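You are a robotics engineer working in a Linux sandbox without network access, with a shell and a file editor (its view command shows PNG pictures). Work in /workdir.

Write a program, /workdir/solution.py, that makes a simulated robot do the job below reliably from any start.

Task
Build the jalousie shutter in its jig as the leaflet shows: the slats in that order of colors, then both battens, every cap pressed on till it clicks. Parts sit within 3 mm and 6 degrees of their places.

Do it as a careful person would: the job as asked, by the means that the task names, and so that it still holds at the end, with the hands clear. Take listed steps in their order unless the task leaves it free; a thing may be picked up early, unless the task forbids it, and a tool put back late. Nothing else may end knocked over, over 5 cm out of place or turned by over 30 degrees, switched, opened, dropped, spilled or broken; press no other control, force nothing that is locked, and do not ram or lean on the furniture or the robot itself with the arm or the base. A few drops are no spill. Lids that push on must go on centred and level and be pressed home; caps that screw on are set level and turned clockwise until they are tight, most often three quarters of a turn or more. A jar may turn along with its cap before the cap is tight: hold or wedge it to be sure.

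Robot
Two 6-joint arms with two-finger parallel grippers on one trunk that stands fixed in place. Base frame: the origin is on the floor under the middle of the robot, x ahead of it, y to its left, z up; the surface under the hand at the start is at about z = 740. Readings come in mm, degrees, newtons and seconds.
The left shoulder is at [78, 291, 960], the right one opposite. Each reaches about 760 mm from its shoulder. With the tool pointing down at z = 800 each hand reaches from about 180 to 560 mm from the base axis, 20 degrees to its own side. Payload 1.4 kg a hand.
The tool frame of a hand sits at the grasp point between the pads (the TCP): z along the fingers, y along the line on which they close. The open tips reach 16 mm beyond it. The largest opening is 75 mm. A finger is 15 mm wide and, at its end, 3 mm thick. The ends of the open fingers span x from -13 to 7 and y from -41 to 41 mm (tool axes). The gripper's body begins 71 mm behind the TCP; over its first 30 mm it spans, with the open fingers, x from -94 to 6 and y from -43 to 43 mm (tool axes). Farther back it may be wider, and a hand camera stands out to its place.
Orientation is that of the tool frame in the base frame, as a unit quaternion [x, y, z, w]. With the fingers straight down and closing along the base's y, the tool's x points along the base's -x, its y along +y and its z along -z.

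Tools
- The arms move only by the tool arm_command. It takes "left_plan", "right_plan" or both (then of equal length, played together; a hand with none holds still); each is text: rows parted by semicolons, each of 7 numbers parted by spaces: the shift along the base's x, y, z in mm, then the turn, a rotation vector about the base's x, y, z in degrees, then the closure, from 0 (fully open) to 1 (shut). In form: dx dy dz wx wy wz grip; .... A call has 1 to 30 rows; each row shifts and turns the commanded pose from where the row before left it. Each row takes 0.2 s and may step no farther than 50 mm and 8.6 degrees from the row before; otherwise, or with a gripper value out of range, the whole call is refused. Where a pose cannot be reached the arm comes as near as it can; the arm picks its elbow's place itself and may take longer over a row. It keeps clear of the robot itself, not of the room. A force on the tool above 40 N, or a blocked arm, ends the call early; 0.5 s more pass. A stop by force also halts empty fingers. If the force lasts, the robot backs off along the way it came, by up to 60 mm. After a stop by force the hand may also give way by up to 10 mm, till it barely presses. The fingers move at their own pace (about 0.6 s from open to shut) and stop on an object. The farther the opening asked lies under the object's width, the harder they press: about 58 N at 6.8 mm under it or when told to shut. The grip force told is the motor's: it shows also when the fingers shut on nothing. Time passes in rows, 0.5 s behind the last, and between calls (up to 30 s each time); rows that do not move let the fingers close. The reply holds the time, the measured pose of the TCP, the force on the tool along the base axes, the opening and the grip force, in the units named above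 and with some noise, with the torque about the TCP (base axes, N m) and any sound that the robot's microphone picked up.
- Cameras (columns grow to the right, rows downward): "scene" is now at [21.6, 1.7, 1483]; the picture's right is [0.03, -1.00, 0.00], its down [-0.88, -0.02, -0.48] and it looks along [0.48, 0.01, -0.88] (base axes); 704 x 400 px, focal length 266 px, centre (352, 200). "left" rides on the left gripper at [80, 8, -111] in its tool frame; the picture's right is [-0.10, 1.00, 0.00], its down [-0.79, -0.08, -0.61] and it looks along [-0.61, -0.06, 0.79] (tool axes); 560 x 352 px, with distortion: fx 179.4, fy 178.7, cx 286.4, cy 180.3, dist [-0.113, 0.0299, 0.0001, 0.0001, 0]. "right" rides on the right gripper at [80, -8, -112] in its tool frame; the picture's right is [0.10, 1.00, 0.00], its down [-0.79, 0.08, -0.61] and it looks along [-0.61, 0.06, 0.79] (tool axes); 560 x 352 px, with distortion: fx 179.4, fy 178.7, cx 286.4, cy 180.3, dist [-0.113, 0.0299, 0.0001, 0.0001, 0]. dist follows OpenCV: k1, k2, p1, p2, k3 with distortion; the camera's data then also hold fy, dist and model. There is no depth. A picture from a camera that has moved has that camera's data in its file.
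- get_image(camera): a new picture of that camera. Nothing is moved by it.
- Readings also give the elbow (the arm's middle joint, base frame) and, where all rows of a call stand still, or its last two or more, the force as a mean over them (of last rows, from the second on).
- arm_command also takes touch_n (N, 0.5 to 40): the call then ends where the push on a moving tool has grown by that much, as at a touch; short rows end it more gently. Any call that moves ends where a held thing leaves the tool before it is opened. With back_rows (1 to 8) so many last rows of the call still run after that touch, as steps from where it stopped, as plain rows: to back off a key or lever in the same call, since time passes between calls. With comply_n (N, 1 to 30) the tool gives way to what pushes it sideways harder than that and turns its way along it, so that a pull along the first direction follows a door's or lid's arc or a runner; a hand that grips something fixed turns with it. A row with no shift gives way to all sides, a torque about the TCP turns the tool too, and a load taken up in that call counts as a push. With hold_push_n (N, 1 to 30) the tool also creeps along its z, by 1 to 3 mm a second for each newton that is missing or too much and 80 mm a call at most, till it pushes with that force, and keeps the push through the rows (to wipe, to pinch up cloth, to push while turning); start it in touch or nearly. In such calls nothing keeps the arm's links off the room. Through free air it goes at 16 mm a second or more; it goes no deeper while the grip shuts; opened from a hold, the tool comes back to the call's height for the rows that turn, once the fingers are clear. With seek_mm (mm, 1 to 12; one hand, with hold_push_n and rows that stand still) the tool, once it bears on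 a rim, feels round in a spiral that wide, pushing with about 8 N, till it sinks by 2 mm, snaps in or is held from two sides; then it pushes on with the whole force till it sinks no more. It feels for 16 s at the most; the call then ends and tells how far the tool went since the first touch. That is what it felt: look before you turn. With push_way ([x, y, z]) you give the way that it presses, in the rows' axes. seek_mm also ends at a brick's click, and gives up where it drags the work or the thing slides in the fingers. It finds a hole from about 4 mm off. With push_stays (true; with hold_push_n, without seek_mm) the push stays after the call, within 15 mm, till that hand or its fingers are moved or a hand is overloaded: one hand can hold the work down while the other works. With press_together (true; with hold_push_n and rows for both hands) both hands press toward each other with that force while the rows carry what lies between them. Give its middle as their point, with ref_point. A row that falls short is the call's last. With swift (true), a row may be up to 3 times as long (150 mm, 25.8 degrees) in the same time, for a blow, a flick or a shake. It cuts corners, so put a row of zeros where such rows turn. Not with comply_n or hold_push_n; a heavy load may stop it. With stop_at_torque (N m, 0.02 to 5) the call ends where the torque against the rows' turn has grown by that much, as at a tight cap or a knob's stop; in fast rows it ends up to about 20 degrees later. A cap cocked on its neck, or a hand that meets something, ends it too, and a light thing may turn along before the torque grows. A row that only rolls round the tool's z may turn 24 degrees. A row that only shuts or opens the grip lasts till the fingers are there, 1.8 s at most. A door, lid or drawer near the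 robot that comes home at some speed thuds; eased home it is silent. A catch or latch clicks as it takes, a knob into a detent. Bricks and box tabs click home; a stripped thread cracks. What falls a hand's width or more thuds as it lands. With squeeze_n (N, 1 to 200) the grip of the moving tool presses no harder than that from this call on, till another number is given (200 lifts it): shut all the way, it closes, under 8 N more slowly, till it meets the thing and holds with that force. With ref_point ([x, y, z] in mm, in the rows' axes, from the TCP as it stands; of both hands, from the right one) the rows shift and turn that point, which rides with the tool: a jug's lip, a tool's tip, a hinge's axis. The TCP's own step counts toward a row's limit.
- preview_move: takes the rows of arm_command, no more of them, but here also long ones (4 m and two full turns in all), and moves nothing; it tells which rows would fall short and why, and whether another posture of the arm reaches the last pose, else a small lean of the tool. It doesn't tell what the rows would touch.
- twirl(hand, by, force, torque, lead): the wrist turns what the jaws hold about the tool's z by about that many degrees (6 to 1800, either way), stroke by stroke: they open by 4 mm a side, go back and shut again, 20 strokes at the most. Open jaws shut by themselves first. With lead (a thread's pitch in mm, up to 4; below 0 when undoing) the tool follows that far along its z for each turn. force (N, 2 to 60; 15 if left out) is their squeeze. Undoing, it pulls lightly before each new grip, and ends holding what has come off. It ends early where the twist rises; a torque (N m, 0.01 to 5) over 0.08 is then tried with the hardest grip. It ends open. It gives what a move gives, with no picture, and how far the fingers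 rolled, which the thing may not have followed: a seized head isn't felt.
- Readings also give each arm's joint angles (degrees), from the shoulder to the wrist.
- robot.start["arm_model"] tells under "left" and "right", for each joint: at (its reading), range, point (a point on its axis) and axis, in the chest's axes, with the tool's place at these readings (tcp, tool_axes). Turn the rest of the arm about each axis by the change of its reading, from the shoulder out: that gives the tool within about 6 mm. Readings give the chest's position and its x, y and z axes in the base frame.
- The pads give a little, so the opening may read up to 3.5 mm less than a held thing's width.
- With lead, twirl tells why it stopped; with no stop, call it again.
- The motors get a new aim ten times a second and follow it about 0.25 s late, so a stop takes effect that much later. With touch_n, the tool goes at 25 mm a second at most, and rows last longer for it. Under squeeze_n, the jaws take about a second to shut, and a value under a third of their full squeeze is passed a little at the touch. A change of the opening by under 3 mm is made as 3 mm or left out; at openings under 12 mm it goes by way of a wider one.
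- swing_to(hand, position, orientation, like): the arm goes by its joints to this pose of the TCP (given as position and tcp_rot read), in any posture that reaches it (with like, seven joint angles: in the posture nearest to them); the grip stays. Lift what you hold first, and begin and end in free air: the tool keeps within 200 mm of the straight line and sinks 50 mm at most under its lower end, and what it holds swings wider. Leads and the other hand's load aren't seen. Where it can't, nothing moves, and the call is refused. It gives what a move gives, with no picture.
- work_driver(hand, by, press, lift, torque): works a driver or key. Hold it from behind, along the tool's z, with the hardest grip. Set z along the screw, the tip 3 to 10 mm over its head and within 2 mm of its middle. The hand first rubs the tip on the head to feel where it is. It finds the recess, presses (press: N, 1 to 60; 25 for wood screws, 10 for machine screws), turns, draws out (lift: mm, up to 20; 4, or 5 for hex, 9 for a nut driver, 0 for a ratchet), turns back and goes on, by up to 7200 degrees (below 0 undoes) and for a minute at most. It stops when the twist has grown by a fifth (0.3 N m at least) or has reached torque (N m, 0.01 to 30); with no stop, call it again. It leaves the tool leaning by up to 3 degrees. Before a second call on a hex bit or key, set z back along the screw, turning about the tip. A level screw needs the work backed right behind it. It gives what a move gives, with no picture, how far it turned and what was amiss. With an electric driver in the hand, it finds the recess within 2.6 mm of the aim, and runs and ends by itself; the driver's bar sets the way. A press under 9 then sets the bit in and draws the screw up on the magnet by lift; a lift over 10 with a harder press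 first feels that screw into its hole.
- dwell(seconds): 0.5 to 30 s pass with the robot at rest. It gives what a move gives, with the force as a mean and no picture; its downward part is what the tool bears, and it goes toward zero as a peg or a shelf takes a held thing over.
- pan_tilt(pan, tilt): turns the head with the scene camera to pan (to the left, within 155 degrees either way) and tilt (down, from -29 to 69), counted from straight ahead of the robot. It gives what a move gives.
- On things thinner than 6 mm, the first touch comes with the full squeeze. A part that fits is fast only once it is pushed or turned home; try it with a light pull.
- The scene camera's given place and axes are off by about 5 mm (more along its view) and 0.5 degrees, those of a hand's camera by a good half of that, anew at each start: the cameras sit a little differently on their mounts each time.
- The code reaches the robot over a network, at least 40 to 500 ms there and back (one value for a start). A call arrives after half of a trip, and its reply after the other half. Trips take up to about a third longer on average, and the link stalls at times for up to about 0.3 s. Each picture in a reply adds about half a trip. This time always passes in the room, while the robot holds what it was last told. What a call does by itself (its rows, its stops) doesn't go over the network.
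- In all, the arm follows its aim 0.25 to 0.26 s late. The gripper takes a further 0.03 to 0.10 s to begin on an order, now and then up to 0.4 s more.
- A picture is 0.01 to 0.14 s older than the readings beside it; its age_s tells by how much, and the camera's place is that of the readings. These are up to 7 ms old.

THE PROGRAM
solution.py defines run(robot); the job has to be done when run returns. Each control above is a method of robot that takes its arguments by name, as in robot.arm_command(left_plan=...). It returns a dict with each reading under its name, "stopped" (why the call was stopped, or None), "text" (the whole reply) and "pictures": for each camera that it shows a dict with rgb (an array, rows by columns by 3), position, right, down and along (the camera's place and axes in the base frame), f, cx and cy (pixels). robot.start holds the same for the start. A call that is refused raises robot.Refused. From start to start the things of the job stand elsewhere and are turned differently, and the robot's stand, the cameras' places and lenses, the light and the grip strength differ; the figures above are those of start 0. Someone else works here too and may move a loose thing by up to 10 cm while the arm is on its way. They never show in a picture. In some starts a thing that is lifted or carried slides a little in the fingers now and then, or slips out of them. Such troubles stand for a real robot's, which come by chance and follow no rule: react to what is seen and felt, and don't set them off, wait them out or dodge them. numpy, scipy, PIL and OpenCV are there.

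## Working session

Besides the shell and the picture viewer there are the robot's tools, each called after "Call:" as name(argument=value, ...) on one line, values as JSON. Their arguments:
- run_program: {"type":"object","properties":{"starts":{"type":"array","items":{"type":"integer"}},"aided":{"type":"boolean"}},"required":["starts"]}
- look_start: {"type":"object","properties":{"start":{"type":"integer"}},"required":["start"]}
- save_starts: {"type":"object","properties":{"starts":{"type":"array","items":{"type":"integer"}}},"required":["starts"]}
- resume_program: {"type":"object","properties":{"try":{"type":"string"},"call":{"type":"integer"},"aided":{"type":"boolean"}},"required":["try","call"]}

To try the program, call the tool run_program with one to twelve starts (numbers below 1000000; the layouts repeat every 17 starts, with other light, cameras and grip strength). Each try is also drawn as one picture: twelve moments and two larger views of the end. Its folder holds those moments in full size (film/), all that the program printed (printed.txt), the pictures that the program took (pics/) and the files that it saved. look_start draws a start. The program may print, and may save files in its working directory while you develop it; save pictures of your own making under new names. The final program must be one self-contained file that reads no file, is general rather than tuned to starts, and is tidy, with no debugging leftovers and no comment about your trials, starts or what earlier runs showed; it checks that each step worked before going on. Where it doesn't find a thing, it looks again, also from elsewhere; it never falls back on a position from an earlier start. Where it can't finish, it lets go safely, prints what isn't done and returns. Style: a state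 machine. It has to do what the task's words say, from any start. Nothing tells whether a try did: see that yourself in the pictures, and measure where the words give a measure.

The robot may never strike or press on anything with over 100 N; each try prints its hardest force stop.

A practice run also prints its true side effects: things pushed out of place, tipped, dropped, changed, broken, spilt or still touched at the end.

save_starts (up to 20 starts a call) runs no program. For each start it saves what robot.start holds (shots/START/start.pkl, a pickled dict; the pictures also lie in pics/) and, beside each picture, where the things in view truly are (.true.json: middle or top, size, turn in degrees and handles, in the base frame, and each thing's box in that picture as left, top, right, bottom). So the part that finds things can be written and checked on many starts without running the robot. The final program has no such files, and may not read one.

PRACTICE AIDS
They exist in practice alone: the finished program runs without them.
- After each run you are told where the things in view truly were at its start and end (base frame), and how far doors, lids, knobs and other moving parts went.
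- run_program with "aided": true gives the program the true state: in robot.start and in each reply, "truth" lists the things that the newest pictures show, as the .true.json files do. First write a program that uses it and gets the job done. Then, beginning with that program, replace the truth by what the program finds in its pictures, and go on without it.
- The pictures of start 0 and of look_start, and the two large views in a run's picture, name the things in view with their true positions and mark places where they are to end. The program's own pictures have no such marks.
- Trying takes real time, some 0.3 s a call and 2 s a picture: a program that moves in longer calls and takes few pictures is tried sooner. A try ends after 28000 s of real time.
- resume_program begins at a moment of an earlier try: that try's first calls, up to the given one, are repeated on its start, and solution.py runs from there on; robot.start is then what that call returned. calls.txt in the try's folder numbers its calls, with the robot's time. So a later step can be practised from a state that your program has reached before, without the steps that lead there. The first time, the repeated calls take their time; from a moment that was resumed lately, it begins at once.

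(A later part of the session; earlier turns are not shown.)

```bash
cd /workdir && cat src/c_kin.py src/d_survey.py
```

```text
# ---------------------------------------------------------------- the arm's shape

UPPER_ARM, FOREARM, WRIST_LINK, ELBOW_BEND = 264.0, 252.24, 74.0, 13.76
TOOL_OFFSET = np.array([44.0, 0.0, 166.3])
JOINT_RANGE = np.array([[-148, 173], [-88, 118], [0, 160], [-88, 88], [10, 170], [-118, 118]], float)
STRAIGHTEST_ELBOW, LONGEST_SPAN = 20.0, 515.0
FULL_OPENING = 75.0


def shoulder(side):
    return np.array([60.0, -300.0 * side, 960.0])


def chain(side, joints):
    """The poses of the six joints and of the tool; `side` is 1 for the right arm and -1 for the left."""
    q = np.moveaxis(joints, -1, 0)
    steps = [shift(*shoulder(side)) @ turn(Z, side * q[0]),
             shift(20.0) @ turn(Y, q[1]),
             shift(z=UPPER_ARM) @ turn(Y, q[2] - ELBOW_BEND),
             shift(z=FOREARM) @ turn(Y, q[3] + ELBOW_BEND - 90),
             shift(WRIST_LINK) @ turn(Z, side * (90 - q[4])),
             turn(X, side * q[5]),
             turn(Y, 90.0) @ shift(*TOOL_OFFSET)]
    return np.stack(list(itertools.accumulate(steps, np.matmul)), -3)


def joint_axes(side, frames):
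    return np.stack([frames[..., k, :3, axis] * sign for k, (axis, sign) in
                     enumerate([(Z, side), (Y, 1), (Y, 1), (Y, 1), (Z, -side), (X, side)])], -2)


def jacobian(side, joints):
    """The tool's shift and turn for a degree of each joint."""
    frames = chain(side, joints)
    axes = joint_axes(side, frames)
    shifts = np.cross(axes, frames[..., 6:, :3, 3] - frames[..., :6, :3, 3]) * np.radians(1)
    return np.swapaxes(np.concatenate([shifts, axes], -1), -1, -2)


def solve_joints(side, pose):
    """The joint angles for a pose of the tool, and the distance from shoulder to wrist."""
    wrist = pose[..., :3, 3] - pose[..., :3, :3] @ TOOL_OFFSET - shoulder(side)
    yaw = np.degrees(np.arctan2(wrist[..., Y], wrist[..., X]))
    hand = turn(Z, -yaw) @ pose @ turn(Y, -90.0)
    pitch = np.arctan2(-hand[..., Z, X], hand[..., X, X])
    out = np.hypot(wrist[..., X], wrist[..., Y]) - WRIST_LINK * np.cos(pitch) - 20.0
    up = wrist[..., Z] + WRIST_LINK * np.sin(pitch)
    span = np.hypot(out, up)
    bend = np.arccos(np.clip((span ** 2 - UPPER_ARM ** 2 - FOREARM ** 2) / (2 * UPPER_ARM * FOREARM), -1, 1))
    lift = np.degrees(np.arctan2(out, up) - np.arctan2(FOREARM * np.sin(bend), UPPER_ARM + FOREARM * np.cos(bend)))
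    elbow = np.degrees(bend) + ELBOW_BEND
    swivel = np.degrees(np.arcsin(np.clip(hand[..., Y, X], -1, 1)))
    roll = np.degrees(np.arctan2(-hand[..., Y, Z], hand[..., Y, Y]))
    return np.stack([side * yaw, lift, elbow, np.degrees(pitch) - lift - elbow + 90,
                     90 - side * swivel, side * roll], -1), span


def gravity_load(side, joints):
    """Roughly the torque, in N m, that the arm's own weight puts on each joint."""
    frames = chain(side, joints)
    places = frames[..., :3, 3]
    centres = np.stack([(places[..., 1, :] + places[..., 2, :]) / 2, (places[..., 2, :] + places[..., 3, :]) / 2,
                        places[..., 4, :], carry(frames[..., 6, :, :], np.array([[-35.0, 0, -100]]))[..., 0, :]], -2)
    weights = np.array([15.0, 10.0, 7.0, 8.0]) * (np.array([1, 2, 3, 5]) >= np.arange(6)[:, None])
    levers = weights @ centres - weights.sum(1)[:, None] * places[..., :6, :]
    return (np.cross(levers, (0, 0, -0.001)) * joint_axes(side, frames)).sum(-1)


def finger(side):
    """The tip, the shank and the root of a shut finger, in the tool's axes."""
    end, waist = grid((-3, 6), (0, 3.5 * side), (16,)), grid((-20, 6), (0, 6.5 * side), (-6,))
    root = grid((-62, 6), (side, 26 * side), (-58,))
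    return [Solid(np.vstack([end, waist])), Solid(np.vstack([waist, root])), box((-90, 6), (0, 26 * side), (-71, -58))]


def skin(solids, spacings, margins):
    """Rows of a point on these solids and the distance that it has to keep from things."""
    clouds = [solid.skin(spacing) for solid, spacing in zip(solids, spacings)]
    return np.vstack([np.c_[cloud, np.full(len(cloud), margin)] for cloud, margin in zip(clouds, margins)])


MOUNTS = {side: shift(80.0, -7.9 * side, -111.5) @ turn(Z, 90 - 5.6 * side) @ turn(X, -37.75) for side in (1, -1)}
FINGERS = {side: finger(side) for side in (1, -1)}
PALM = [box((-94, 6), (-45, 45), (-101, -63)), lathe([(33, -101), (33, -195)], x=-44.0, facets=8)]
CAMERA = {side: [Solid(carry(MOUNTS[side], grid((-11, 11), (-11, 11), (-22, 0)))),
                 Solid(np.vstack([centre + grid(*[(-4, 4)] * 3) for centre in ((-15, 0, -140), (84, -8 * side, -126))]))]
          for side in (1, -1)}
LINKS = {1: box((-40, 40), (-40, 40), (-30, UPPER_ARM + 30)), 2: box((-60, 35), (-38, 38), (-30, FOREARM + 25)),
         3: box((-30, WRIST_LINK + 30), (-38, 38), (-35, 60))}
FINGER_SKIN = skin(FINGERS[1], (7, 16, 35), (0.0, 1.5, 5.0))
PALM_SKIN = {side: skin(PALM + CAMERA[side], (35, 40, 14, 20), (6.0, 10.0, 1.5, 3.0)) for side in (1, -1)}
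LINK_SKIN = {joint: skin([solid], (55,), (10.0,)) for joint, solid in LINKS.items()}


class Jaws(Thing):
    """The outline of the wide open gripper, as the camera on it sees it."""

    def __init__(self, side):
        super().__init__([], np.eye(4), 'black')
        jaw = np.array([((6.5, 40.35, 11.6), (6.5, 42.5, -0.55), (0, -1, 0)),
                        ((6.5, 43.45, -9.3), (6.5, 50.15, -25.7), (0, -1, 0)),
                        ((-12.9, 37.15, 5.3), (-35.1, 38.35, -19.4), (0, 1, 0))])
        palm = np.array([((5.7, 9, -63.6), (5.7, 24, -63.6), (0, 0, -1)), ((5.7, -3, -71.4), (5.7, -13, -71.3), (0, 0, -1))])
        lines = np.vstack([jaw, jaw * (1, -1, 1), palm * (1, -side, 1)])
        self.marks = np.array([(point, unit(b - a), inward) for a, b, inward in lines for point in np.linspace(a, b, 10)])

    def edges(self, eye):
        return self.marks


# ---------------------------------------------------------------- the arm's errors

class Calibration:
    """A Kalman filter for where the links truly are, given what the motors read."""
    BASE, OFFSET, SAG, PLAY, TOOL, PASSING = range(6)
    SPREAD = np.array([(10, 10, 3, 0.4, 0.6, 0.8), (1.5,) * 6, (0.001, 0.05, 0.05, 0.5, 0.5, 0.5), (0.06,) * 6,
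                       (2, 2, 2, 0.6, 0.6, 0.6), (0.15, 0.06, 0.06, 0.12, 0.1, 0.1)])

    def __init__(self, side):
        self.side, self.mount = side, MOUNTS[side]
        self.state = np.zeros((6, 6))
        self.state[self.PLAY] = 0.15, 0.07, 0.03, 0.05, 0.08, 0.05
        self.covariance = np.diag(self.SPREAD.ravel() ** 2)

    def error(self, joints, sense):
        """By how much the links differ from the motors, which last turned in the given sense."""
        state = self.state
        return (state[self.OFFSET] + state[self.SAG] * gravity_load(self.side, joints)
                - state[self.PLAY] * sense + state[self.PASSING])

    def ends(self):
        """The corrections at the arm's base and at its tool."""
        middle = shift(550.0, 0.0, TABLE)
        return moved(middle, self.state[self.BASE]) @ inverse(middle), moved(np.eye(4), self.state[self.TOOL])

    def frames(self, angles):
        base, tool = self.ends()
        frames = base @ chain(self.side, angles)
        frames[..., 6, :, :] = frames[..., 6, :, :] @ tool
        return frames

    def solve(self, poses):
        """The links' angles for poses of the tool, and how many degrees or mm these leave to the limits."""
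        base, tool = self.ends()
        angles, span = solve_joints(self.side, inverse(base) @ poses @ inverse(tool))
        joints = angles - self.state[self.OFFSET]
        slack = np.minimum(joints - JOINT_RANGE[:, 0], JOINT_RANGE[:, 1] - joints).min(-1)
        return angles, np.minimum(slack, LONGEST_SPAN - span)

    def camera(self, joints, sense):
        return self.frames(joints + self.error(joints, sense))[6] @ self.mount

    def slopes(self, joints, sense):
        """How the camera's pose changes with each number of the state."""
        state, camera, columns = self.state, self.camera(joints, sense), []
        for change in np.eye(36).reshape(36, 6, 6) * 0.01:
            self.state = state + change
            columns.append(difference(camera, self.camera(joints, sense)) * 100)
        self.state = state
        return np.array(columns).T

    def travel(self, degrees):
        """Lets the errors that pass with each move fade."""
        keep = np.ones((6, 6))
        keep[self.PASSING] = np.exp(-(degrees + degrees.mean()) / 12)
        self.state = self.state * keep
        keep = keep.ravel()
        self.covariance = self.covariance * np.outer(keep, keep) + np.diag(self.SPREAD.ravel() ** 2 * (1 - keep ** 2))

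    def doubt(self, joints, sense):
        slopes = self.slopes(joints, sense)
        return slopes @ self.covariance @ slopes.T

    def learn(self, joints, sense, fit):
        start, prior = self.state, inverse(self.covariance)
        for _ in range(2):
            slopes = self.slopes(joints, sense)
            miss = difference(self.camera(joints, sense), fit.pose) + slopes @ (self.state - start).ravel()
            self.covariance = inverse(prior + slopes.T @ fit.information @ slopes)
            self.state = start + (self.covariance @ slopes.T @ (fit.information @ miss + fit.pull)).reshape(6, 6)

    def find_mount(self, lens, pictures):
        """Finds where the camera sits on the hand; in the brightest of several pictures only the gripper is dark."""
        view = View(lens, MOUNTS[self.side], [], np.max(pictures, 0))
        fit = best_fit(view, [(view, Jaws(self.side))], [], spread(view, (3, 3, 3, 0.3, 0.3, 0.3)), 0.93, 20)
        if fit.share < 0.7:
            raise Trouble('the fingers are not seen clearly')
        self.mount = view.pose


# ---------------------------------------------------------------- moving an arm

class Trouble(Exception):
    """A step did not work out."""


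class Link:
    """The robot, its latest readings, and whether it has heard something click."""

    def __init__(self, robot):
        self.robot, self.readings, self.clicked = robot, robot.start, False

    def ask(self, control, **arguments):
        try:
            reply = getattr(self.robot, control)(**arguments)
        except self.robot.Refused as refusal:
            raise Trouble(f'{control} was refused: {refusal}') from refusal
        self.clicked |= bool(re.search('heard:.*(snap|click)', reply['text']))
        return reply

    def call(self, control, **arguments):
        self.readings = self.ask(control, **arguments)
        return self.readings

    def picture(self, camera):
        return self.ask('get_image', camera=camera)['pictures'][camera]


class Arm:
    """Leads the links along paths, making up for the joints' friction, play and softness."""
    STIFFNESS = np.radians([400.0, 400.0, 400.0, 18.0, 18.0, 18.0])

    def __init__(self, link, name):
        self.link, self.name, self.side = link, name, 1 if name == 'right' else -1
        self.calibration, self.lens = Calibration(self.side), Lens(link.readings['pictures'][name])
        self.friction, self.bias, self.sense = np.array([0.12, 0.42, 0.35, 0.8, 0.55, 0.52]), np.zeros(6), np.ones(6)
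        self.opening, self.part, self.grip, self.width = FULL_OPENING, None, None, 0.0
        self.order = self.joints = self.aim = self.turning_point = self.haven = self.adrift = None
        self.restart()

    def reading(self, name):
        return np.array(self.link.readings[f'{self.name}_{name}'])

    def read_pose(self):
        pose = shift(*self.reading('position'))
        pose[:3, :3] = Rotation.from_quat(self.reading('tcp_rot')).as_matrix()
        return pose

    def restart(self):
        """Goes on from the measured pose, where the robot's own aim is not known."""
        self.order, self.adrift = self.read_pose(), True
        self.joints = solve_joints(self.side, self.order)[0]
        self.aim = self.turning_point = self.angles()

    def take_aim(self):
        """Tells the robot its aim outright; later rows then count from a known pose."""
        quaternion = Rotation.from_matrix(self.order[:3, :3]).as_quat()
        self.link.call('swing_to', hand=self.name, position=self.order[:3, 3].tolist(), orientation=quaternion.tolist())
        self.adrift = False

    def angles(self):
        return self.joints + self.calibration.error(self.joints, self.sense)

    def tool(self):
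        return self.calibration.frames(self.angles())[6]

    def lag(self, way):
        """How far the tool has stayed behind its aim."""
        return (self.calibration.frames(self.aim)[6] - self.tool())[:3, 3] @ way

    def holds(self):
        return self.part is not None and self.reading('grip_width') > self.width - 5

    def learn(self, fit):
        """Corrects the calibration by a fit of the camera's pose."""
        before = self.angles()
        self.calibration.learn(self.joints, self.sense, fit)
        change = self.angles() - before
        self.aim, self.turning_point = self.aim + change, self.turning_point + change
        self.carry_part()

    def hand(self, tool, opening):
        fingers = [Thing(FINGERS[side], tool @ shift(y=side * opening / 2)) for side in (1, -1)]
        return fingers + [Thing(PALM, tool), Thing(CAMERA[self.side], tool)]

    def body(self, angles=None, opening=None):
        """The arm as things: two fingers, the palm, the camera and the links."""
        frames = self.calibration.frames(self.angles() if angles is None else angles)
        return (self.hand(frames[6], self.reading('grip_width') if opening is None else opening)
                + [Thing([solid], frames[joint]) for joint, solid in LINKS.items()])

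    def skin(self, tools, openings):
        """Points on the hand at each of these poses and openings, and the distance that each has to keep."""
        jaw = FINGER_SKIN[:, :3] + np.multiply.outer(openings, (0, 0.5, 0))[..., None, :]
        palm = PALM_SKIN[self.side]
        points = [carry(tools, jaw), carry(tools, jaw * (1, -1, 1)), carry(tools, palm[:, :3])]
        return np.concatenate(points, -2), np.r_[FINGER_SKIN[:, 3], FINGER_SKIN[:, 3], palm[:, 3]]

    def send(self, orders):
        """Plays poses in the robot's own reckoning, which counts in tenths."""
        rows = []
        for order in orders:
            length, angle = gap(self.order, order)
            for pieces in range(int(max(length / 48, angle / 8.3)) + 1, 0, -1):
                step = (difference(self.order, order) / pieces).round(1)
                rows.append(' '.join(f'{value:.1f}' for value in step) + f' {1 - self.opening / FULL_OPENING:.2f}')
                self.order = moved(self.order, step)
        for first in range(0, len(rows), 30):
            reply = self.link.call('arm_command', **{f'{self.name}_plan': ';'.join(rows[first:first + 30])})
            if reply['stopped']:
                self.restart()
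                self.carry_part()
                raise Trouble(reply['stopped'])
        self.joints = solve_joints(self.side, self.read_pose())[0]
        self.carry_part()
        if self.part and not self.holds():
            raise Trouble('the part has left the fingers')

    def carry_part(self):
        if self.part:
            self.part.pose = self.tool() @ inverse(self.grip)

    def follow(self, path, rest=2, push=(0.0, 0.0, 0.0)):
        """Leads the links through a path of angles, a row for each, bearing down with `push` newtons."""
        orders = []
        for angles in path:
            ahead = (angles - self.turning_point) * self.sense
            self.sense = np.where(ahead < -0.08, -self.sense, self.sense)
            self.turning_point = np.where((ahead > 0) | (ahead < -0.08), angles, self.turning_point)
            self.calibration.travel(np.abs(angles - self.aim))
            self.aim, joints = angles, angles - self.calibration.error(angles, self.sense)
            load = jacobian(self.side, angles)[:3].T @ push / np.radians(1000) / self.STIFFNESS
            order = joints + self.friction * self.sense + self.bias + load
            order[2] = max(order[2], STRAIGHTEST_ELBOW)
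            orders.append(chain(self.side, order)[6])
        self.send(orders + orders[-1:] * rest)

    def steps(self, start, goal, pace):
        """Angles that lead straight to the goal, at about `pace` mm a row."""
        tools = self.calibration.frames(np.linspace(start, goal, 6))[:, 6]
        shifts, turns = gap(tools[:-1], tools[1:])
        count = int(max(shifts.max(), turns.max() * 5.5) * 5 / pace) + 1
        return list(np.linspace(start, goal, count + 1)[1:])

    def sweep_through(self, waypoints):
        """Moves briskly through waypoints in free air and eases into the last, its haven for close work."""
        if self.adrift:
            self.take_aim()
        path, self.haven = [self.aim], None
        for waypoint in waypoints:
            path += self.steps(path[-1], waypoint, 36)
        self.follow(path[1:-1] + [path[-1] + (path[-2] - path[-1]) * share for share in (0.4, 0.15, 0.05, 0)], rest=3)
        self.haven = self.calibration.frames(self.aim)[6]

    def line(self, pose, pace):
        """Moves the tool on a straight line, at `pace` mm a row."""
        start = self.calibration.frames(self.aim)[6]
        step = difference(start, pose)
        count = int(max(norm(step[:3]), norm(step[3:]) * 3) / pace) + 1
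        angles, slack = self.calibration.solve(np.array([moved(start, step * (k + 1) / count) for k in range(count)]))
        if slack.min() < -1:
            raise Trouble(f'the {self.name} arm cannot follow a line')
        self.follow(angles)

    def settle(self, pose, way, tolerance=1.2):
        """Comes slowly to a pose along a way, so that every joint's friction and play are taken up."""
        for attempt in range(5):
            (back, goal), slack = self.calibration.solve(np.array([shift(*-6 * way) @ pose, pose]))
            if slack.min() < -1:
                raise Trouble(f'the {self.name} arm cannot reach its pose')
            lead = np.where(np.abs(goal - back) > 0.1, goal - back, 0.1 * self.sense)
            back = goal - np.sign(lead) * np.maximum(np.abs(lead), 0.35)
            self.follow(self.steps(self.aim, back, 8) + list(np.linspace(back, goal, 5)), rest=1)
            lag = np.clip(self.aim - self.angles(), -1.5, 1.5) * (0.7 if attempt == 0 else 0.45)
            self.bias, self.friction = self.bias + 0.85 * lag, np.clip(self.friction + 0.15 * lag * self.sense, 0.03, 2)
            miss = difference(pose, self.tool())
            if max(norm(np.cross(miss[:3], way)), abs(miss[:3] @ way) / 2, norm(miss[3:]) * 1.3) < tolerance:
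                return

    def set_jaws(self, opening):
        self.opening = float(np.clip(opening, 0, FULL_OPENING))
        self.send([self.order] * 4)
        return float(self.reading('grip_width'))

    def snap(self):
        """Takes a picture; its camera's data tell where the motors have come to rest."""
        picture = self.link.picture(self.name)
        self.joints = solve_joints(self.side, camera_pose(picture) @ inverse(MOUNTS[self.side]))[0]
        return picture['rgb']


# ---------------------------------------------------------------- finding things

BENCH = np.array([[-380.0, -595.0], [450.0, 595.0]])
STRIPE = 10.7


def on_table(thing, shifts, yaw):
    """The covariance of a thing that rests on the table."""
    return spread(thing, (shifts, shifts, 0.3, 0.1, 0.1, yaw))


def find_frame(view):
    frame = Frame(shift(560.0, 50.0, TABLE))
    sweep(view, frame, [], 260, 6.5, np.arange(-30, 31, 5))
    sweep(view, frame, [], 8, 2, np.arange(-4, 5))
    if Fit(frame, [(view, frame)], [], spread(frame, (3, 3, 1e-3, 1e-3, 1e-3, 1))).share < 0.5:
        raise Trouble('the frame is not in sight')
    return frame


def coverage(view, slat, things):
    """How much of a standing slat's upper part shows its colour."""
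    points = carry(slat.pose, grid(np.linspace(-68, 68, 12), (0,), (15, 21)))
    points = points[view.shows(points, things)]
    return np.minimum(sample(view.shade(slat.colour), view.project(points)), 1).mean() if len(points) > 6 else 0.0


class Bench:
    """All that stands on the table."""

    def __init__(self, view):
        self.frame = find_frame(view)
        self.pins, self.jig = Pins(self.frame.pose), Jig(self.frame.pose)
        self.next_bench = Thing([box((-100, 700), (BENCH[0, Y] - 700, BENCH[0, Y] - 150), (0, 180))], self.frame.pose)
        self.holders, self.loose, self.fitted, self.mirages = [], [], [], []
        self.leaflet = Leaflet(self.frame.pose @ shift(220.0, 0.0, Leaflet.RAISED) @ turn(Y, Leaflet.LEAN))
        self.steady(view)
        sweep(view, self.leaflet, [self.frame], 130, 5, np.arange(-30, 31, 3), 2.0)
        sweep(view, self.leaflet, [self.frame], 8, 2, np.arange(-3, 4), 2.0)
        fit = Fit(self.leaflet, [(view, self.leaflet)], [self.frame], spread(self.leaflet, (5, 5, 2, 0.5, 1, 2)))
        if fit.share < 0.4:
            raise Trouble('the leaflet is not in sight')

    def fixtures(self):
        return [self.frame, self.pins, self.jig, self.leaflet, self.next_bench] + self.fitted

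    def things(self, *without):
        return [thing for thing in self.fixtures() + self.holders + self.loose if thing not in without]

    def steady(self, view):
        """Corrects the pose of the head's camera by what it sees of the frame."""
        best_fit(view, [(view, self.frame)], self.fitted, spread(view, (4, 4, 7, 0.4, 0.4, 0.4)), 0.8, 6)

    def take_stock(self, view):
        """Adds the loose parts that a view shows, and keeps the holder's empty pieces while it has not moved."""
        for find in (self.find_slats, self.find_battens, self.find_caps):
            self.loose += [part for part in find(view) if self.is_new(part)]
        filled = [Holder(part.pose) for part in self.loose if isinstance(part, Slat) and part.stands()]
        if filled and self.in_holder(filled[0]):
            filled += [piece for piece in self.holders if distance(piece.place() - (0, 0, 20), filled) > 0]
        self.holders = filled or self.holders

    def in_holder(self, slat):
        return any(norm(slat.place() - piece.place()) < 12 for piece in self.holders)

    def is_new(self, part):
        return all(other.colour != part.colour or norm(other.place() - part.place()) > 20 for other in self.loose)

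    def is_real(self, part):
        """Tells whether a part could lie there, and has not been looked for there in vain."""
        return (all(norm(part.place() - place) > 12 for place in self.mirages)
                and distance(carry(part.pose, part.SOLID.skin(14)), self.fixtures()).min() > -5)

    def blobs(self, view, colour, height, things):
        """Yields the places, at a height over the table, that each patch of a colour covers."""
        _, labels = cv2.connectedComponents((view.shade(colour) > 0.5).astype(np.uint8))
        rows, columns = np.nonzero(labels)
        places = view.on_level(np.c_[columns, rows], TABLE + height)
        labels = labels[rows, columns] * (view.shows(places, things) & ~hidden(places, view.pose[:3, 3], self.fitted, 5))
        for label in np.unique(labels[labels > 0]):
            middle = carry(inverse(self.frame.pose), places[labels == label]).mean(0)[:2]
            if (BENCH[0] < middle).all() and (middle < BENCH[1]).all():
                yield places[labels == label]

    def long_blobs(self, view, colour, height):
        """Yields a pose, with its x along the patch, for each patch that is as long as a part."""
        for places in self.blobs(view, colour, height, self.fixtures()):
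            if len(places) > 25:
                middle = places.mean(0)
                way = np.linalg.svd(places - middle, full_matrices=False)[2][0]
                ends = np.percentile((places - middle) @ way, (1, 99))
                if ends[1] - ends[0] > 90:
                    yield shift(*middle + way * ends.mean()) @ turn(Z, np.degrees(np.arctan2(way[Y], way[X])))

    def find_battens(self, view):
        found, things = [], self.fixtures()
        for pose in self.long_blobs(view, 'green', BATTEN_HALF[Z]):
            batten = Batten(pose)
            sweep(view, batten, things, 21, 3, np.arange(-6, 7, 2))
            if sweep(view, batten, things, 4, 1, np.arange(-1.5, 2, 0.5)) > 0.55 and self.is_real(batten):
                found.append(batten)
        return found

    def find_slats(self, view):
        """The slats that stand in their holder, and any that lie flat."""
        candidates, found, things = [], [], self.fixtures()
        for colour in SLAT_COLOURS:
            for pose in self.long_blobs(view, colour, SLAT_STANDS):
                candidates.append(Slat(pose, colour))
            for pose in self.long_blobs(view, colour, SLAT_HALF[Y]):
                candidates.append(Slat(pose @ turn(X, 90.0), colour))
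        for slat in candidates:
            sweep(view, slat, things, 40, 4, np.arange(-24, 25, 4))
        scores = np.array([sweep(view, slat, things, 4, 1, np.arange(-3, 4)) for slat in candidates])
        scores += [0.3 * self.in_holder(slat) for slat in candidates]
        for index in np.argsort(-scores)[:(scores > 0.45).sum()]:
            slat = candidates[index]
            behind = view.on_level(view.project(slat.place()[None]), TABLE)
            if self.is_real(slat) and not hidden(behind, view.pose[:3, 3], found, 8)[0]:
                found += [slat] + (self.neighbours(view, slat) if slat.stands() else [])
        return [slat for index, slat in enumerate(found)
                if all(norm(slat.place() - other.place()) > 25 for other in found[:index])]

    def neighbours(self, view, first):
        """The slats in the other slots of the holder."""
        found, things = [], self.fixtures()
        for slot in range(1 - len(GROOVES), len(GROOVES)):
            pose = first.pose @ shift(y=slot * HOLDER_PITCH)
            slat = max((Slat(pose, colour) for colour in SLAT_COLOURS), key=lambda slat: coverage(view, slat, things))
            if slot and coverage(view, slat, things) > 0.6:
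                found.append(slat)
        return found

    def find_caps(self, view):
        """The caps on the table, the clearest first."""
        found, things = [], self.things()
        for places in self.blobs(view, 'brass', CAP_HEIGHT / 2, things):
            if len(places) >= 3 and np.ptp(places, axis=0).max() < 45:
                cap = Cap(shift(*places.mean(0)))
                score = sweep(view, cap, things, 6, 1.5, width=1.5)
                if score > 0.55 and distance(cap.place(), things) > CAP_RADIUS - 2 and self.is_real(cap):
                    found.append((score, cap))
        return [cap for _, cap in sorted(found, key=lambda candidate: -candidate[0])]

    def read_order(self, view):
        """How much the leaflet's view from above speaks for each colour in each groove, counted from the right."""
        spots = carry(self.leaflet.pose, grid((0,), np.arange(-208.0, -98.0), np.arange(54.0, 72.0, 2)))
        if not view.shows(spots, [self.frame]).all():
            return np.zeros((len(GROOVES), len(SLAT_COLOURS)))
        profile = sample(view.rgb, view.project(spots).reshape(110, -1, 2)).mean(1)
        first = np.convolve(profile.min(1), np.ones(round(len(GROOVES) * STRIPE)), 'valid').argmin()
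        red, green, blue = profile[np.round(first + STRIPE * (np.arange(len(GROOVES)) + 0.5)).astype(int)].T
        return np.c_[red - 1.3 * green + 0.3 * blue, 0.7 * (green - blue), 1.2 * (blue - red) + 15]
```

```bash
cd /workdir && cat src/e_plan.py
```

```text
# ---------------------------------------------------------------- grips and berths

PAD, TIP = np.array([2.0, 0.0, 12.0]), np.array([[-3.0, 0.0, 16.0], [6.0, 0.0, 16.0]])
UPRIGHT = np.array([0.0, 0.0, -1.0])
GAPE, LET_GO = 14.0, 7.0


class Grips:
    """Poses of the tool in a part's axes, the widths that they close on, and how awkward they are."""

    def __init__(self, poses, widths, costs):
        self.poses = np.reshape(poses, (-1, 4, 4))
        self.widths, self.costs = (np.broadcast_to(values, len(self.poses)) for values in (widths, costs))

    def __getitem__(self, which):
        return Grips(self.poses[which], self.widths[which], self.costs[which])

    def __add__(self, other):
        return Grips(np.r_[self.poses, other.poses], np.r_[self.widths, other.widths], np.r_[self.costs, other.costs])

    def __len__(self):
        return len(self.poses)

    def plus(self, costs):
        """Those grips that are still possible with these further costs."""
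        return Grips(self.poses, self.widths, self.costs + costs)[np.isfinite(costs)]

    def shortlist(self, count, chance):
        return self[np.argsort(self.costs + chance.exponential(0.6, len(self)))[:count]]

    def under(self, symmetries):
        count = len(symmetries)
        return Grips(symmetries @ self.poses[:, None], self.widths.repeat(count), self.costs.repeat(count))


def pinch(offset, lean, floor):
    """Grips from above that close along y at x = offset, lean toward x, and reach down to z = floor."""
    leaning = turn(Y, -lean) @ DOWN
    lowest = carry(leaning, TIP - PAD)[..., Z].min(-1)
    return shift(offset, 0.0, floor - lowest) @ leaning @ shift(*-PAD)


def slat_grips():
    """By the faces, or by the long edges when it lies flat."""
    offset, lean = grid(np.arange(-48, 49, 12), np.arange(-20, 56, 5)).T
    costs = (offset / 45) ** 2 + ((lean - 20) / 40) ** 2
    return (Grips(pinch(offset, lean, SLAT_HALF[Z] - 15), 2 * SLAT_HALF[Y], costs)
            + Grips(turn(X, -90.0) @ pinch(offset, lean, 1 - SLAT_HALF[Y]), 2 * SLAT_HALF[Z], costs + 1)[::3])


def batten_grips():
    """Across the width; rolled so that the pads bear on two opposite edges; or by the faces at a corner."""
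    offset, lean, roll = grid(np.arange(-140, 141, 20), np.arange(-24, 65, 8), (0, -15, 15, -22, 22, -29, 29)).T
    cos, sin = np.cos(np.radians(roll)), np.abs(np.sin(np.radians(roll)))
    bite = np.where(roll == 0, BATTEN_HALF[Z] - 1, np.abs(BATTEN_HALF[Y] * sin - BATTEN_HALF[Z] * cos) + 5)
    costs = (offset / 80) ** 2 + ((lean - 15) / 45) ** 2 + (roll / 18) ** 2
    across = Grips(turn(X, roll) @ pinch(offset, lean, -bite), 2 * (BATTEN_HALF[Y] * cos + BATTEN_HALF[Z] * sin), costs)
    heading, flip = grid(np.arange(10, 91, 8), (0, 180)).T
    corner = shift(BATTEN_HALF[X] - 13, 13 - BATTEN_HALF[Y]) @ turn(Z, heading) @ turn(X, -90.0) @ turn(Z, flip)
    return across + Grips(corner @ shift(*-PAD), 2 * BATTEN_HALF[Z], 5.0)


def cap_grips():
    lean = np.r_[-50:45:5, 45:58:1.25]
    return Grips(pinch(0.0, lean, 3.5 - CAP_HEIGHT / 2), 2 * CAP_RADIUS, ((lean - 15) / 30) ** 2)


def pokes():
    """Poses of the shut hand with its lowest point at the origin."""
    heading, lean = grid(np.arange(0, 360, 15), np.arange(0, 61, 7.5)).T
    return Grips(turn(Z, heading) @ turn(Y, -lean) @ DOWN @ shift(*-TIP[1]), 0.0, (lean / 30) ** 2)


HALF_TURNS = np.array([np.eye(4)] + [turn(axis, 180.0) for axis in (Z, X, Y)])
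GRIPS = {Slat: slat_grips(), Batten: batten_grips(), Cap: cap_grips()}
POKES = pokes()
PART_SKIN = {kind: kind.SOLID.skin(14) for kind in GRIPS}
SYMMETRIES = {Slat: HALF_TURNS, Batten: HALF_TURNS, Cap: turn(Z, np.arange(0.0, 360.0, 5.0))}


class Berth:
    """Where a part belongs. It goes in along its z and meets the frame `entry` mm before it is home.

    `stops` lists how far from home its going in is checked, and `releases` how far from home it may be let go.
    """

    def __init__(self, name, kind, colour, home, entry=0.0, stops=(), releases=(0,)):
        self.name, self.kind, self.colour, self.home, self.way = name, kind, colour, home, -home[:3, Z]
        self.entry, self.stops, self.releases = entry, stops, releases

    def short_of(self, pose, length):
        return shift(*-length * self.way) @ pose

    def offsets(self, pose, wanted):
        """By how much the corners of a part's leading end are off where they should be."""
        corners = carry(wanted, self.kind.SOLID.corners)
        leading = self.kind.SOLID.corners[corners @ self.way > (corners @ self.way).max() - 1]
        if self.kind is Cap:
            leading = leading.mean(0, keepdims=True)
        return carry(pose, leading) - carry(wanted, leading)

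    def aside(self, pose, wanted):
        return norm(np.cross(self.offsets(pose, wanted), self.way)).max()

    def behind(self, pose, wanted):
        return -(self.offsets(pose, wanted) @ self.way).min()


def berths(frame, order):
    """The leaflet's steps: the slats from the right, the far and the near batten, and the caps."""
    result = [Berth(f'slat {number + 1}', Slat, colour, frame.pose @ shift(0.0, y + 14.8, 25.9) @ turn(X, GROOVE_SLANT),
                    52.0, (43, 36), (4, 8, 12, 17, 23)) for number, (y, colour) in enumerate(zip(GROOVES, order))]
    result += [Berth(f'the {name} batten', Batten, 'green', frame.pose @ shift(x, 0.0, FRAME_TOP + BATTEN_HALF[Z])
                     @ turn(Z, 90.0), PIN_TOP - FRAME_TOP, (8,), (2, 5, 8, 10, 12))
               for name, x in (('far', PINS[0, X]), ('near', PINS[-1, X]))]
    height = FRAME_TOP + 2 * BATTEN_HALF[Z]
    return result + [Berth(f'cap {number + 1}', Cap, 'brass', frame.pose @ shift(x, y, height + CAP_HEIGHT / 2),
                           PIN_TOP - height) for number, (x, y) in enumerate(PINS)]


# ---------------------------------------------------------------- planning

PARKED = np.array([-45.0, 2.0, 98.0, 65.0, 90.0, 0.0])
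STAND_OFF, CLEAR_OF_TRUNK = 40.0, 160.0
SWAP_COST, RELAY_COST = 2.0, 3.0
WITHDRAWAL, RUN_UP, RAKED_TO = 28.0, 16.0, (660.0, 675.0, 690.0)


def strain(slack, least):
    """The cost of working near the limits of an arm."""
    return np.where(slack > least, 18 / (np.maximum(slack, 0) + 2), np.inf)


class Planner:
    """Chooses grips, hand-overs, viewpoints and routes that the arms can reach and that touch nothing.

    With some `whim` it strays from its best choice, so that a step that failed is tried in another way.
    """

    def __init__(self, arms, bench, chance, whim=0.0):
        self.arms, self.bench, self.chance, self.whim, self.spots = arms, bench, chance, whim, {}

    def other(self, arm):
        return self.arms[arm is self.arms[0]]

    def uniform(self, low, high, count):
        return self.chance.uniform(low, high, (count,) + np.shape(low))

    def room(self, arm, tools, openings, things):
        """How much room the hand has to spare at each pose. The fingertips may go right down to the table."""
        points, margins = arm.skin(tools, openings)
        height = points[..., Z] - TABLE
        height = np.where((margins == 0) & (height > 0.3), np.inf, height - 0.3)
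        trunk = points[..., X].min(-1) - CLEAR_OF_TRUNK - 15
        return np.minimum(trunk, (np.minimum(distance(points, things, 40.0), height) - margins).min(-1))

    def whole_room(self, arm, angles, opening, things, laden=True):
        """The same for the whole arm with what it carries."""
        frames = arm.calibration.frames(angles)
        points, margins = arm.skin(frames[:, 6], opening)
        if laden and arm.part:
            load = carry(frames[:, 6] @ inverse(arm.grip), PART_SKIN[type(arm.part)])
            points, margins = np.concatenate([points, load], 1), np.r_[margins, np.zeros(load.shape[1])]
        trunk = points[..., X].min(-1) - CLEAR_OF_TRUNK
        points = np.concatenate([points] + [carry(frames[:, joint], LINK_SKIN[joint][:, :3]) for joint in LINKS], 1)
        margins = np.concatenate([margins] + [LINK_SKIN[joint][:, 3] for joint in LINKS])
        return np.minimum(trunk, (np.minimum(distance(points, things), points[..., Z] - TABLE) - margins).min(-1))

    def obstacles(self, arm):
        other = self.other(arm)
        return self.bench.things() + other.body() + ([other.part] if other.part else [])

    def rate(self, arm, tools, openings, way, stretch, things):
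        """The cost of working at each of these poses of the tool, coming along a way and drawing back."""
        stations = shift(*np.outer(-way, (0, 0.4 * stretch, stretch)))[:, None] @ tools.reshape(-1, 4, 4)
        stations = np.concatenate([stations, stations[:1] @ shift(z=-WITHDRAWAL)])
        costs = strain(arm.calibration.solve(stations)[1].min(0), 2.5)
        costs += self.chance.exponential(self.whim, len(costs))
        openings = np.broadcast_to(openings, tools.shape[:-2]).ravel()
        for which in np.array_split(np.flatnonzero(np.isfinite(costs)), np.isfinite(costs).sum() // 300 + 1):
            room = self.room(arm, stations[:, which], openings[which], things).min(0)
            costs[which] += np.where(room > 0, 4 / (np.maximum(room, 0) + 2), np.inf)
        return costs.reshape(tools.shape[:-2])

    def grips(self, arm, kind):
        """The grips in which the palm and the camera stay off the part."""
        grips, palm = GRIPS[kind], PALM_SKIN[arm.side]
        return grips[(kind.SOLID.distance(carry(grips.poses, palm[:, :3])) - palm[:, 3]).min(-1) > 4]

    def picking(self, arm, part, grips, things=None):
        """The cost of picking a part up, for each grip and symmetry."""
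        tools = part.pose @ SYMMETRIES[type(part)] @ grips.poses[:, None]
        return self.rate(arm, tools, grips.widths[:, None] + GAPE, UPRIGHT, STAND_OFF, things or self.bench.things(part))

    def placing(self, arm, berth, grips):
        """The cost of putting a part in its berth, for each grip, symmetry and point of release."""
        tools = berth.home @ SYMMETRIES[berth.kind] @ grips.poses[:, None]
        return np.stack([self.rate(arm, berth.short_of(tools, release), grips.widths[:, None] + LET_GO, berth.way,
                                   berth.entry + 25 - release, self.bench.things()) + 0.07 * release
                         for release in berth.releases], -1)

    def meetings(self, kind):
        """Poses in free air in which a part might change hands."""
        poses = shift(*self.uniform((320, -120, 900), (480, 120, 1020), 3000).T)
        poses[:, :3, :3] = Rotation.from_quat(self.chance.normal(size=(3000, 4))).as_matrix()
        return self.in_free_air(kind, poses)

    def in_free_air(self, kind, poses):
        return poses[carry(poses, kind.SOLID.corners)[..., Z].min(-1) > TABLE + 125]

    def swapping(self, giver, gives, takes, meetings):
        """Yields, for each grip of the giver, the cost of handing over to each of the taker's at each meeting."""
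        taker = self.other(giver)
        giving, taking = (strain(arm.calibration.solve(meetings @ grips.poses[:, None])[1], 10)
                          for arm, grips in ((giver, gives), (taker, takes)))
        points, margins = taker.skin(takes.poses, takes.widths + GAPE)
        for pose, width, cost in zip(gives.poses, gives.widths, giving):
            room = (distance(points, giver.hand(pose, width + GAPE)) - margins).min(-1)
            yield np.where(room > 10, SWAP_COST + 15 / np.maximum(room, 1) + takes.costs, np.inf)[:, None] + cost + taking

    def takes(self, taker, berth, swaps):
        """The best grips for the hand that takes a part over, with what the rest of the way costs."""
        grips = self.grips(taker, berth.kind)
        grips = grips.shortlist(120, self.chance) if swaps else grips
        return self.onward(taker, berth, grips, swaps).shortlist(24, self.chance).under(SYMMETRIES[berth.kind])

    def free_spots(self):
        """Places on the table, before the frame, where a cap can be put down."""
        spots = shift(*grid((-265, -195), np.arange(-180, 181, 90), (CAP_HEIGHT / 2,)).T)
        spots = self.bench.frame.pose @ spots
        return [Berth('the table', Cap, 'brass', spot)
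                for spot in spots[distance(spots[:, :3, 3], self.bench.things()) > 45]]

    def relays(self, berth):
        """Free spots from which a cap can go straight to its berth, and what that costs."""
        if berth not in self.spots:
            grips = [self.onward(arm, berth, self.grips(arm, Cap), 0).shortlist(8, self.chance) for arm in self.arms]
            costs = {spot: min((self.picking(arm, Cap(spot.home), some).min(1) + some.costs).min(initial=np.inf)
                               for arm, some in zip(self.arms, grips)) for spot in self.free_spots()}
            self.spots[berth] = [(spot, costs[spot] + RELAY_COST) for spot in sorted(costs, key=costs.get)
                                 if np.isfinite(costs[spot])]
        return self.spots[berth]

    def onward(self, arm, berth, grips, swaps):
        """Adds to these grips the cost of bringing a part to its berth, changing grips at most so often."""
        if not len(grips):
            return grips
        direct = grips.plus(self.placing(arm, berth, grips).min((1, 2)))
        if not swaps:
            return direct
        few = grips.shortlist(5 if berth.kind is Cap else 30, self.chance)
        if berth.kind is Cap:
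            costs = [self.placing(arm, spot, few).min((1, 2)) + cost for spot, cost in self.relays(berth)[:8]]
            return direct + few.plus(np.min(costs + [np.full(len(few), np.inf)], 0))
        takes = self.takes(self.other(arm), berth, swaps - 1)
        costs = [each.min(initial=np.inf) for each in self.swapping(arm, few, takes, self.meetings(berth.kind))]
        return direct + few.plus(np.array(costs))

    def first_grip(self, parts, berth):
        """The part to pick up for a berth, the arm and the grip; None if it cannot be done."""
        picks, options = [], []
        for part, arm in itertools.product(parts, self.arms):
            grips = self.grips(arm, berth.kind)
            picks.append((part, arm, grips.plus(self.picking(arm, part, grips).min(1))))
        for swaps, good_enough in enumerate((5.5, 1e3, 1e3)):
            for part, arm, grips in picks:
                grips = self.onward(arm, berth, grips, swaps)
                if len(grips):
                    options.append((grips.costs.min(), part, arm, grips[grips.costs.argmin()]))
            options.sort(key=lambda option: option[0])
            if options and options[0][0] < good_enough:
                return options[0][1:]
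        return None

    def errand(self, caps, limit):
        """A free spot, and the cap, the arm and the grip to bring one of these there; None if that costs too much."""
        options = []
        for cap, arm in itertools.product(caps, self.arms):
            grips = self.grips(arm, Cap)
            grips = grips.plus(self.picking(arm, cap, grips).min(1) - grips.costs)
            for spot in self.free_spots() if len(grips) and grips.costs.min() < limit else []:
                costs = grips.costs + self.placing(arm, spot, grips).min((1, 2))
                options.append((costs.min(), spot, cap, arm, grips[costs.argmin()]))
        best = min(options, key=lambda option: option[0], default=(np.inf,))
        return best[1:] if np.isfinite(best[0]) else None

    def fetching(self, cap):
        """The cost of picking a cap up when the frame has its battens and caps on."""
        things = self.bench.fixtures() + [Thing([box((-98, 98), (-152, 152), (0, 56)), box((-91, 91), (-118, 118), (0, 70))],
                                                self.bench.frame.pose)]
        return min(self.picking(arm, cap, self.grips(arm, Cap)[::-2], things).min() for arm in self.arms)

    def raking(self, arm, cap, batten, grips):
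        """Ways to draw a cap nearer with a batten's side: the cost, the grip, the batten's last pose and the stroke."""
        toward, things = cap.place() - shoulder(arm.side), self.bench.things(batten, cap)
        turned, afterward = grips.under(HALF_TURNS), {}
        for side, angle, dip, reach in grid((1, -1), np.arange(24, 57, 4), (3, 7, 12, 19), RAKED_TO):
            touching = (shift(*cap.place()) @ turn(Z, side * angle + np.degrees(np.arctan2(toward[Y], toward[X])))
                        @ shift(26 - 0.7 * dip, -side * (BATTEN_HALF[Y] + CAP_RADIUS), BATTEN_HALF[Z] - CAP_HEIGHT / 2 - 1)
                        @ turn(Y, dip) @ shift(-BATTEN_HALF[X]))
            way, length = side * touching[:3, Y], max(norm(toward[:2]) - reach, 20) / np.sin(np.radians(angle))
            poses = shift(*np.outer(way, np.linspace(-RUN_UP, length, 8))) @ touching
            room = min(distance(carry(poses, PART_SKIN[Batten]), things).min(),
                       distance(cap.place() + np.outer(np.linspace(0, length, 5), way), things).min() - 20)
            if room < 4:
                continue
            costs = self.rate(arm, poses[-1] @ turned.poses, turned.widths, way, RUN_UP + length, things) + turned.costs
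            best = costs.argmin()
            if np.isfinite(costs[best]):
                if (side, angle, reach) not in afterward:
                    afterward[side, angle, reach] = min(self.fetching(Cap(shift(*length * way) @ cap.pose)), 8)
                yield (costs[best] + 20 / room + dip / 8 + length / 100 + 3 * afterward[side, angle, reach],
                       grips[best // len(HALF_TURNS)], poses[-1] @ HALF_TURNS[best % len(HALF_TURNS)],
                       (RUN_UP + length) * way)

    def rake_grip(self, battens, caps):
        """The batten, the arm and the grip with which these caps are best drawn nearer; None if none will do."""
        options = []
        for batten, arm in itertools.product(battens, self.arms):
            grips = self.grips(arm, Batten)
            grips = grips.plus(self.picking(arm, batten, grips).min(1))
            options += [(cost, batten, arm, grip) for cap in caps if len(grips)
                        for cost, grip, _, _ in self.raking(arm, cap, batten, grips)]
        return min(options, key=lambda option: option[0])[1:] if options else None

    def poking(self, part, point, way, stretch):
        """The arm and the pose of its shut hand that best push on a point of a part."""
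        tools, things = shift(*point) @ POKES.poses, self.bench.things()
        costs = np.array([self.rate(arm, shift(*-2 * way) @ tools, 0.0, way, stretch, things) for arm in self.arms])
        palms = np.array([distance(arm.skin(tools, 0.0)[0][:, -len(PALM_SKIN[1]):], [part]).min(1) for arm in self.arms])
        costs = np.where(palms > 5, costs + POKES.costs + 2 * norm(tools[:, :3, Z] - way), np.inf)
        if not np.isfinite(costs.min()):
            raise Trouble('no hand gets at the part to push it')
        which, pose = np.unravel_index(costs.argmin(), costs.shape)
        return self.arms[which], tools[pose]

    def resting(self, arm):
        """A pose of the tool at which what it holds lies low and just touches a free place of the table."""
        tools = (shift(*grid((330, 420), np.arange(-400, 401, 100), (0,)).T)[:, None] @ POKES.poses[::2]).reshape(-1, 4, 4)
        skin = carry(inverse(arm.grip), PART_SKIN[type(arm.part)])
        tools = shift(z=TABLE - carry(tools, skin)[..., Z].min(-1)) @ tools
        points, things = carry(tools, skin), self.bench.things()
        costs = self.rate(arm, tools, arm.width + LET_GO, UPRIGHT, STAND_OFF, things) + points[..., Z].mean(-1) / 3
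        return tools[np.where(distance(points, things).min(-1) > 15, costs, np.inf).argmin()]

    def hand_over(self, giver, berth, swaps):
        """The cost, the taker's grip and the part's pose for the best hand-over; None if there is none."""
        takes, meetings, best = self.takes(self.other(giver), berth, swaps - 1), self.meetings(berth.kind), None
        for _ in range(3):
            costs = next(self.swapping(giver, Grips(giver.grip, giver.width, 0.0), takes, meetings))
            costs += 0.004 * norm(giver.calibration.solve(meetings @ giver.grip)[0] - giver.aim)
            ranked = list(zip(*np.unravel_index(np.argsort(costs, None)[:min(np.isfinite(costs).sum(), 60)], costs.shape)))
            best = next(((costs[take, meeting], takes[take], meetings[meeting]) for take, meeting in ranked
                         if self.can_meet(giver, takes[take], meetings[meeting])), best)
            if ranked:
                near = meetings[[meeting for _, meeting in ranked[:12]]].repeat(100, 0)
                meetings = self.in_free_air(berth.kind, moved(near, self.chance.normal(0, (25,) * 3 + (10,) * 3, (len(near), 6))))
        return best

    def can_meet(self, giver, take, pose):
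        """Tells whether each hand can come and go while the other holds the part at this pose."""
        taker, backs = self.other(giver), shift(z=-np.linspace(0, STAND_OFF + 15, 4))
        (giving, slack), (taking, more) = (arm.calibration.solve(pose @ grip @ backs)
                                           for arm, grip in ((giver, giver.grip), (taker, take.poses[0])))
        things, gape = self.bench.things(), max(take.widths[0], giver.width) + GAPE
        return (min(slack.min(), more.min()) > 5
                and self.whole_room(giver, giving, gape, things + taker.body(taking[0], gape), False).min() > 8
                and self.whole_room(taker, taking, gape, things + giver.body(giving[0], gape)).min() > 8)

    def viewpoints(self, arm, spot, distances, room, things, count):
        """Angles at which the arm has room and its camera sees a spot beyond the fingertips."""
        toward = spot - shoulder(arm.side)
        heading, tilt, lean, aside, ahead, far = self.uniform((-110, -40, 0, -35, 3, distances[0]),
                                                              (110, 40, 80, 35, 26, distances[1]), 8000).T
        seen = shift(*arm.calibration.mount[:3, 3]) @ turn(X, aside) @ turn(Y, -ahead) @ shift(z=far)
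        tools = (shift(*spot) @ turn(Z, heading + np.degrees(np.arctan2(toward[Y], toward[X]))) @ turn(X, tilt)
                 @ turn(Y, -lean) @ DOWN @ shift(*-seen[:, :3, 3].T))
        angles, slack = arm.calibration.solve(tools)
        angles, found = angles[slack > 8], np.zeros((0, 6))
        for some in np.array_split(angles, len(angles) // 300 + 1):
            if len(found) < count:
                found = np.vstack([found, some[self.whole_room(arm, some, FULL_OPENING, things) > room]])
        return found[:count]

    def insight(self, arm, angles, opening, part, others):
        """What a picture from these angles would tell about a part's pose relative to the frame."""
        body, things = arm.body(angles, opening), self.bench.things(part) + [part]
        view = View(arm.lens, body[2].pose @ arm.calibration.mount, body[:3] + others)
        frame, edges = Edges(view, self.bench.frame, things).slopes(view), Edges(view, part, things)
        both = np.c_[edges.slopes(part), edges.slopes(view)]
        information = both.T @ both
        information[6:, 6:] += frame.T @ frame + inverse(spread(view, (1.5, 1.5, 1.5, 0.25, 0.25, 0.25)))
        return information[:6, :6] - information[:6, 6:] @ np.linalg.solve(information[6:, 6:], information[6:, :6])

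    def lookouts(self, arm, part, known, in_view, in_the_way):
        """Angles from which an arm's camera adds most to what is known of a part's pose, the best first."""
        things = self.bench.things() + [part] + in_the_way
        candidates = self.viewpoints(arm, part.place(), (150, 400), 20, things, 60)
        if self.whole_room(arm, arm.aim[None], FULL_OPENING, things)[0] > 20:
            candidates = np.vstack([candidates, arm.aim])
        known = known + inverse(spread(part, (2,) * 6))
        sizes = np.r_[1, 1, 1, [np.radians(max(norm(part.SOLID.extent), 25))] * 3] ** 2
        costs = [np.sqrt(np.diag(inverse(known + self.insight(arm, angles, FULL_OPENING, part, in_view))) @ sizes)
                 * (1 + 0.001 * norm(angles - arm.aim)) for angles in candidates]
        return np.vstack([candidates[np.argsort(costs)], PARKED])

    def watching(self, worker, poses):
        """Lookouts for the idle arm while the other takes its part through these poses; the first one counts."""
        stations, part = worker.calibration.solve(poses @ worker.grip)[0], copy.copy(worker.part)
        part.pose, bodies = poses[0], [worker.body(angles) for angles in stations]
        known = self.insight(worker, stations[0], worker.width, part, [])
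        return self.lookouts(self.other(worker), part, known, bodies[0], sum(bodies, [worker.part]))

    def route(self, arm, goal, wanted):
        """Waypoints by which the arm gets to these angles without touching anything; None if there are none."""
        things, opening = self.obstacles(arm), max(arm.opening, arm.width)
        ends = np.array([arm.aim, goal])
        lifts = shift(*self.uniform((-90, -60, 30), (10, 60, 170), 20).T)
        lifted = arm.calibration.solve(lifts[:, None] @ arm.calibration.frames(ends)[:, 6])[0].reshape(-1, 6)
        between = ends[0] + self.uniform((0,), (1,), 50) * (goal - ends[0]) + self.chance.normal(0, 22, (50, 6))
        nodes = np.vstack([ends, PARKED, lifted, between])
        angles, slack = arm.calibration.solve(arm.calibration.frames(nodes)[:, 6])
        rooms = self.whole_room(arm, nodes, opening, things)
        usable = (np.arange(len(nodes)) < 2) | ((slack > 5) & (rooms > wanted + 5) & (norm(angles - nodes) < 1))
        if rooms[1] < 0:
            return None
        nodes, rooms = nodes[usable], rooms[usable]
        lengths = norm((nodes[:, None] - nodes) * (1, 1, 0.8, 0.5, 0.4, 0.3)) + 3
        proven = np.zeros(lengths.shape, bool)
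        for _ in range(150):
            total, before = dijkstra(lengths, indices=1, return_predecessors=True)
            if not np.isfinite(total[0]):
                return None
            path = [0]
            while path[-1] != 1:
                path.append(before[path[-1]])
            for a, b in zip(path, path[1:]):
                if not proven[a, b]:
                    room = self.whole_room(arm, np.array(arm.steps(nodes[a], nodes[b], 12)), opening, things).min()
                    if room < min(wanted, min(rooms[a], rooms[b]) - 1, max(0.7 * min(rooms[a], rooms[b]), 0)):
                        lengths[a, b] = lengths[b, a] = np.inf
                        break
                    proven[a, b] = proven[b, a] = True
            else:
                return nodes[path[1:]]
        return None
```

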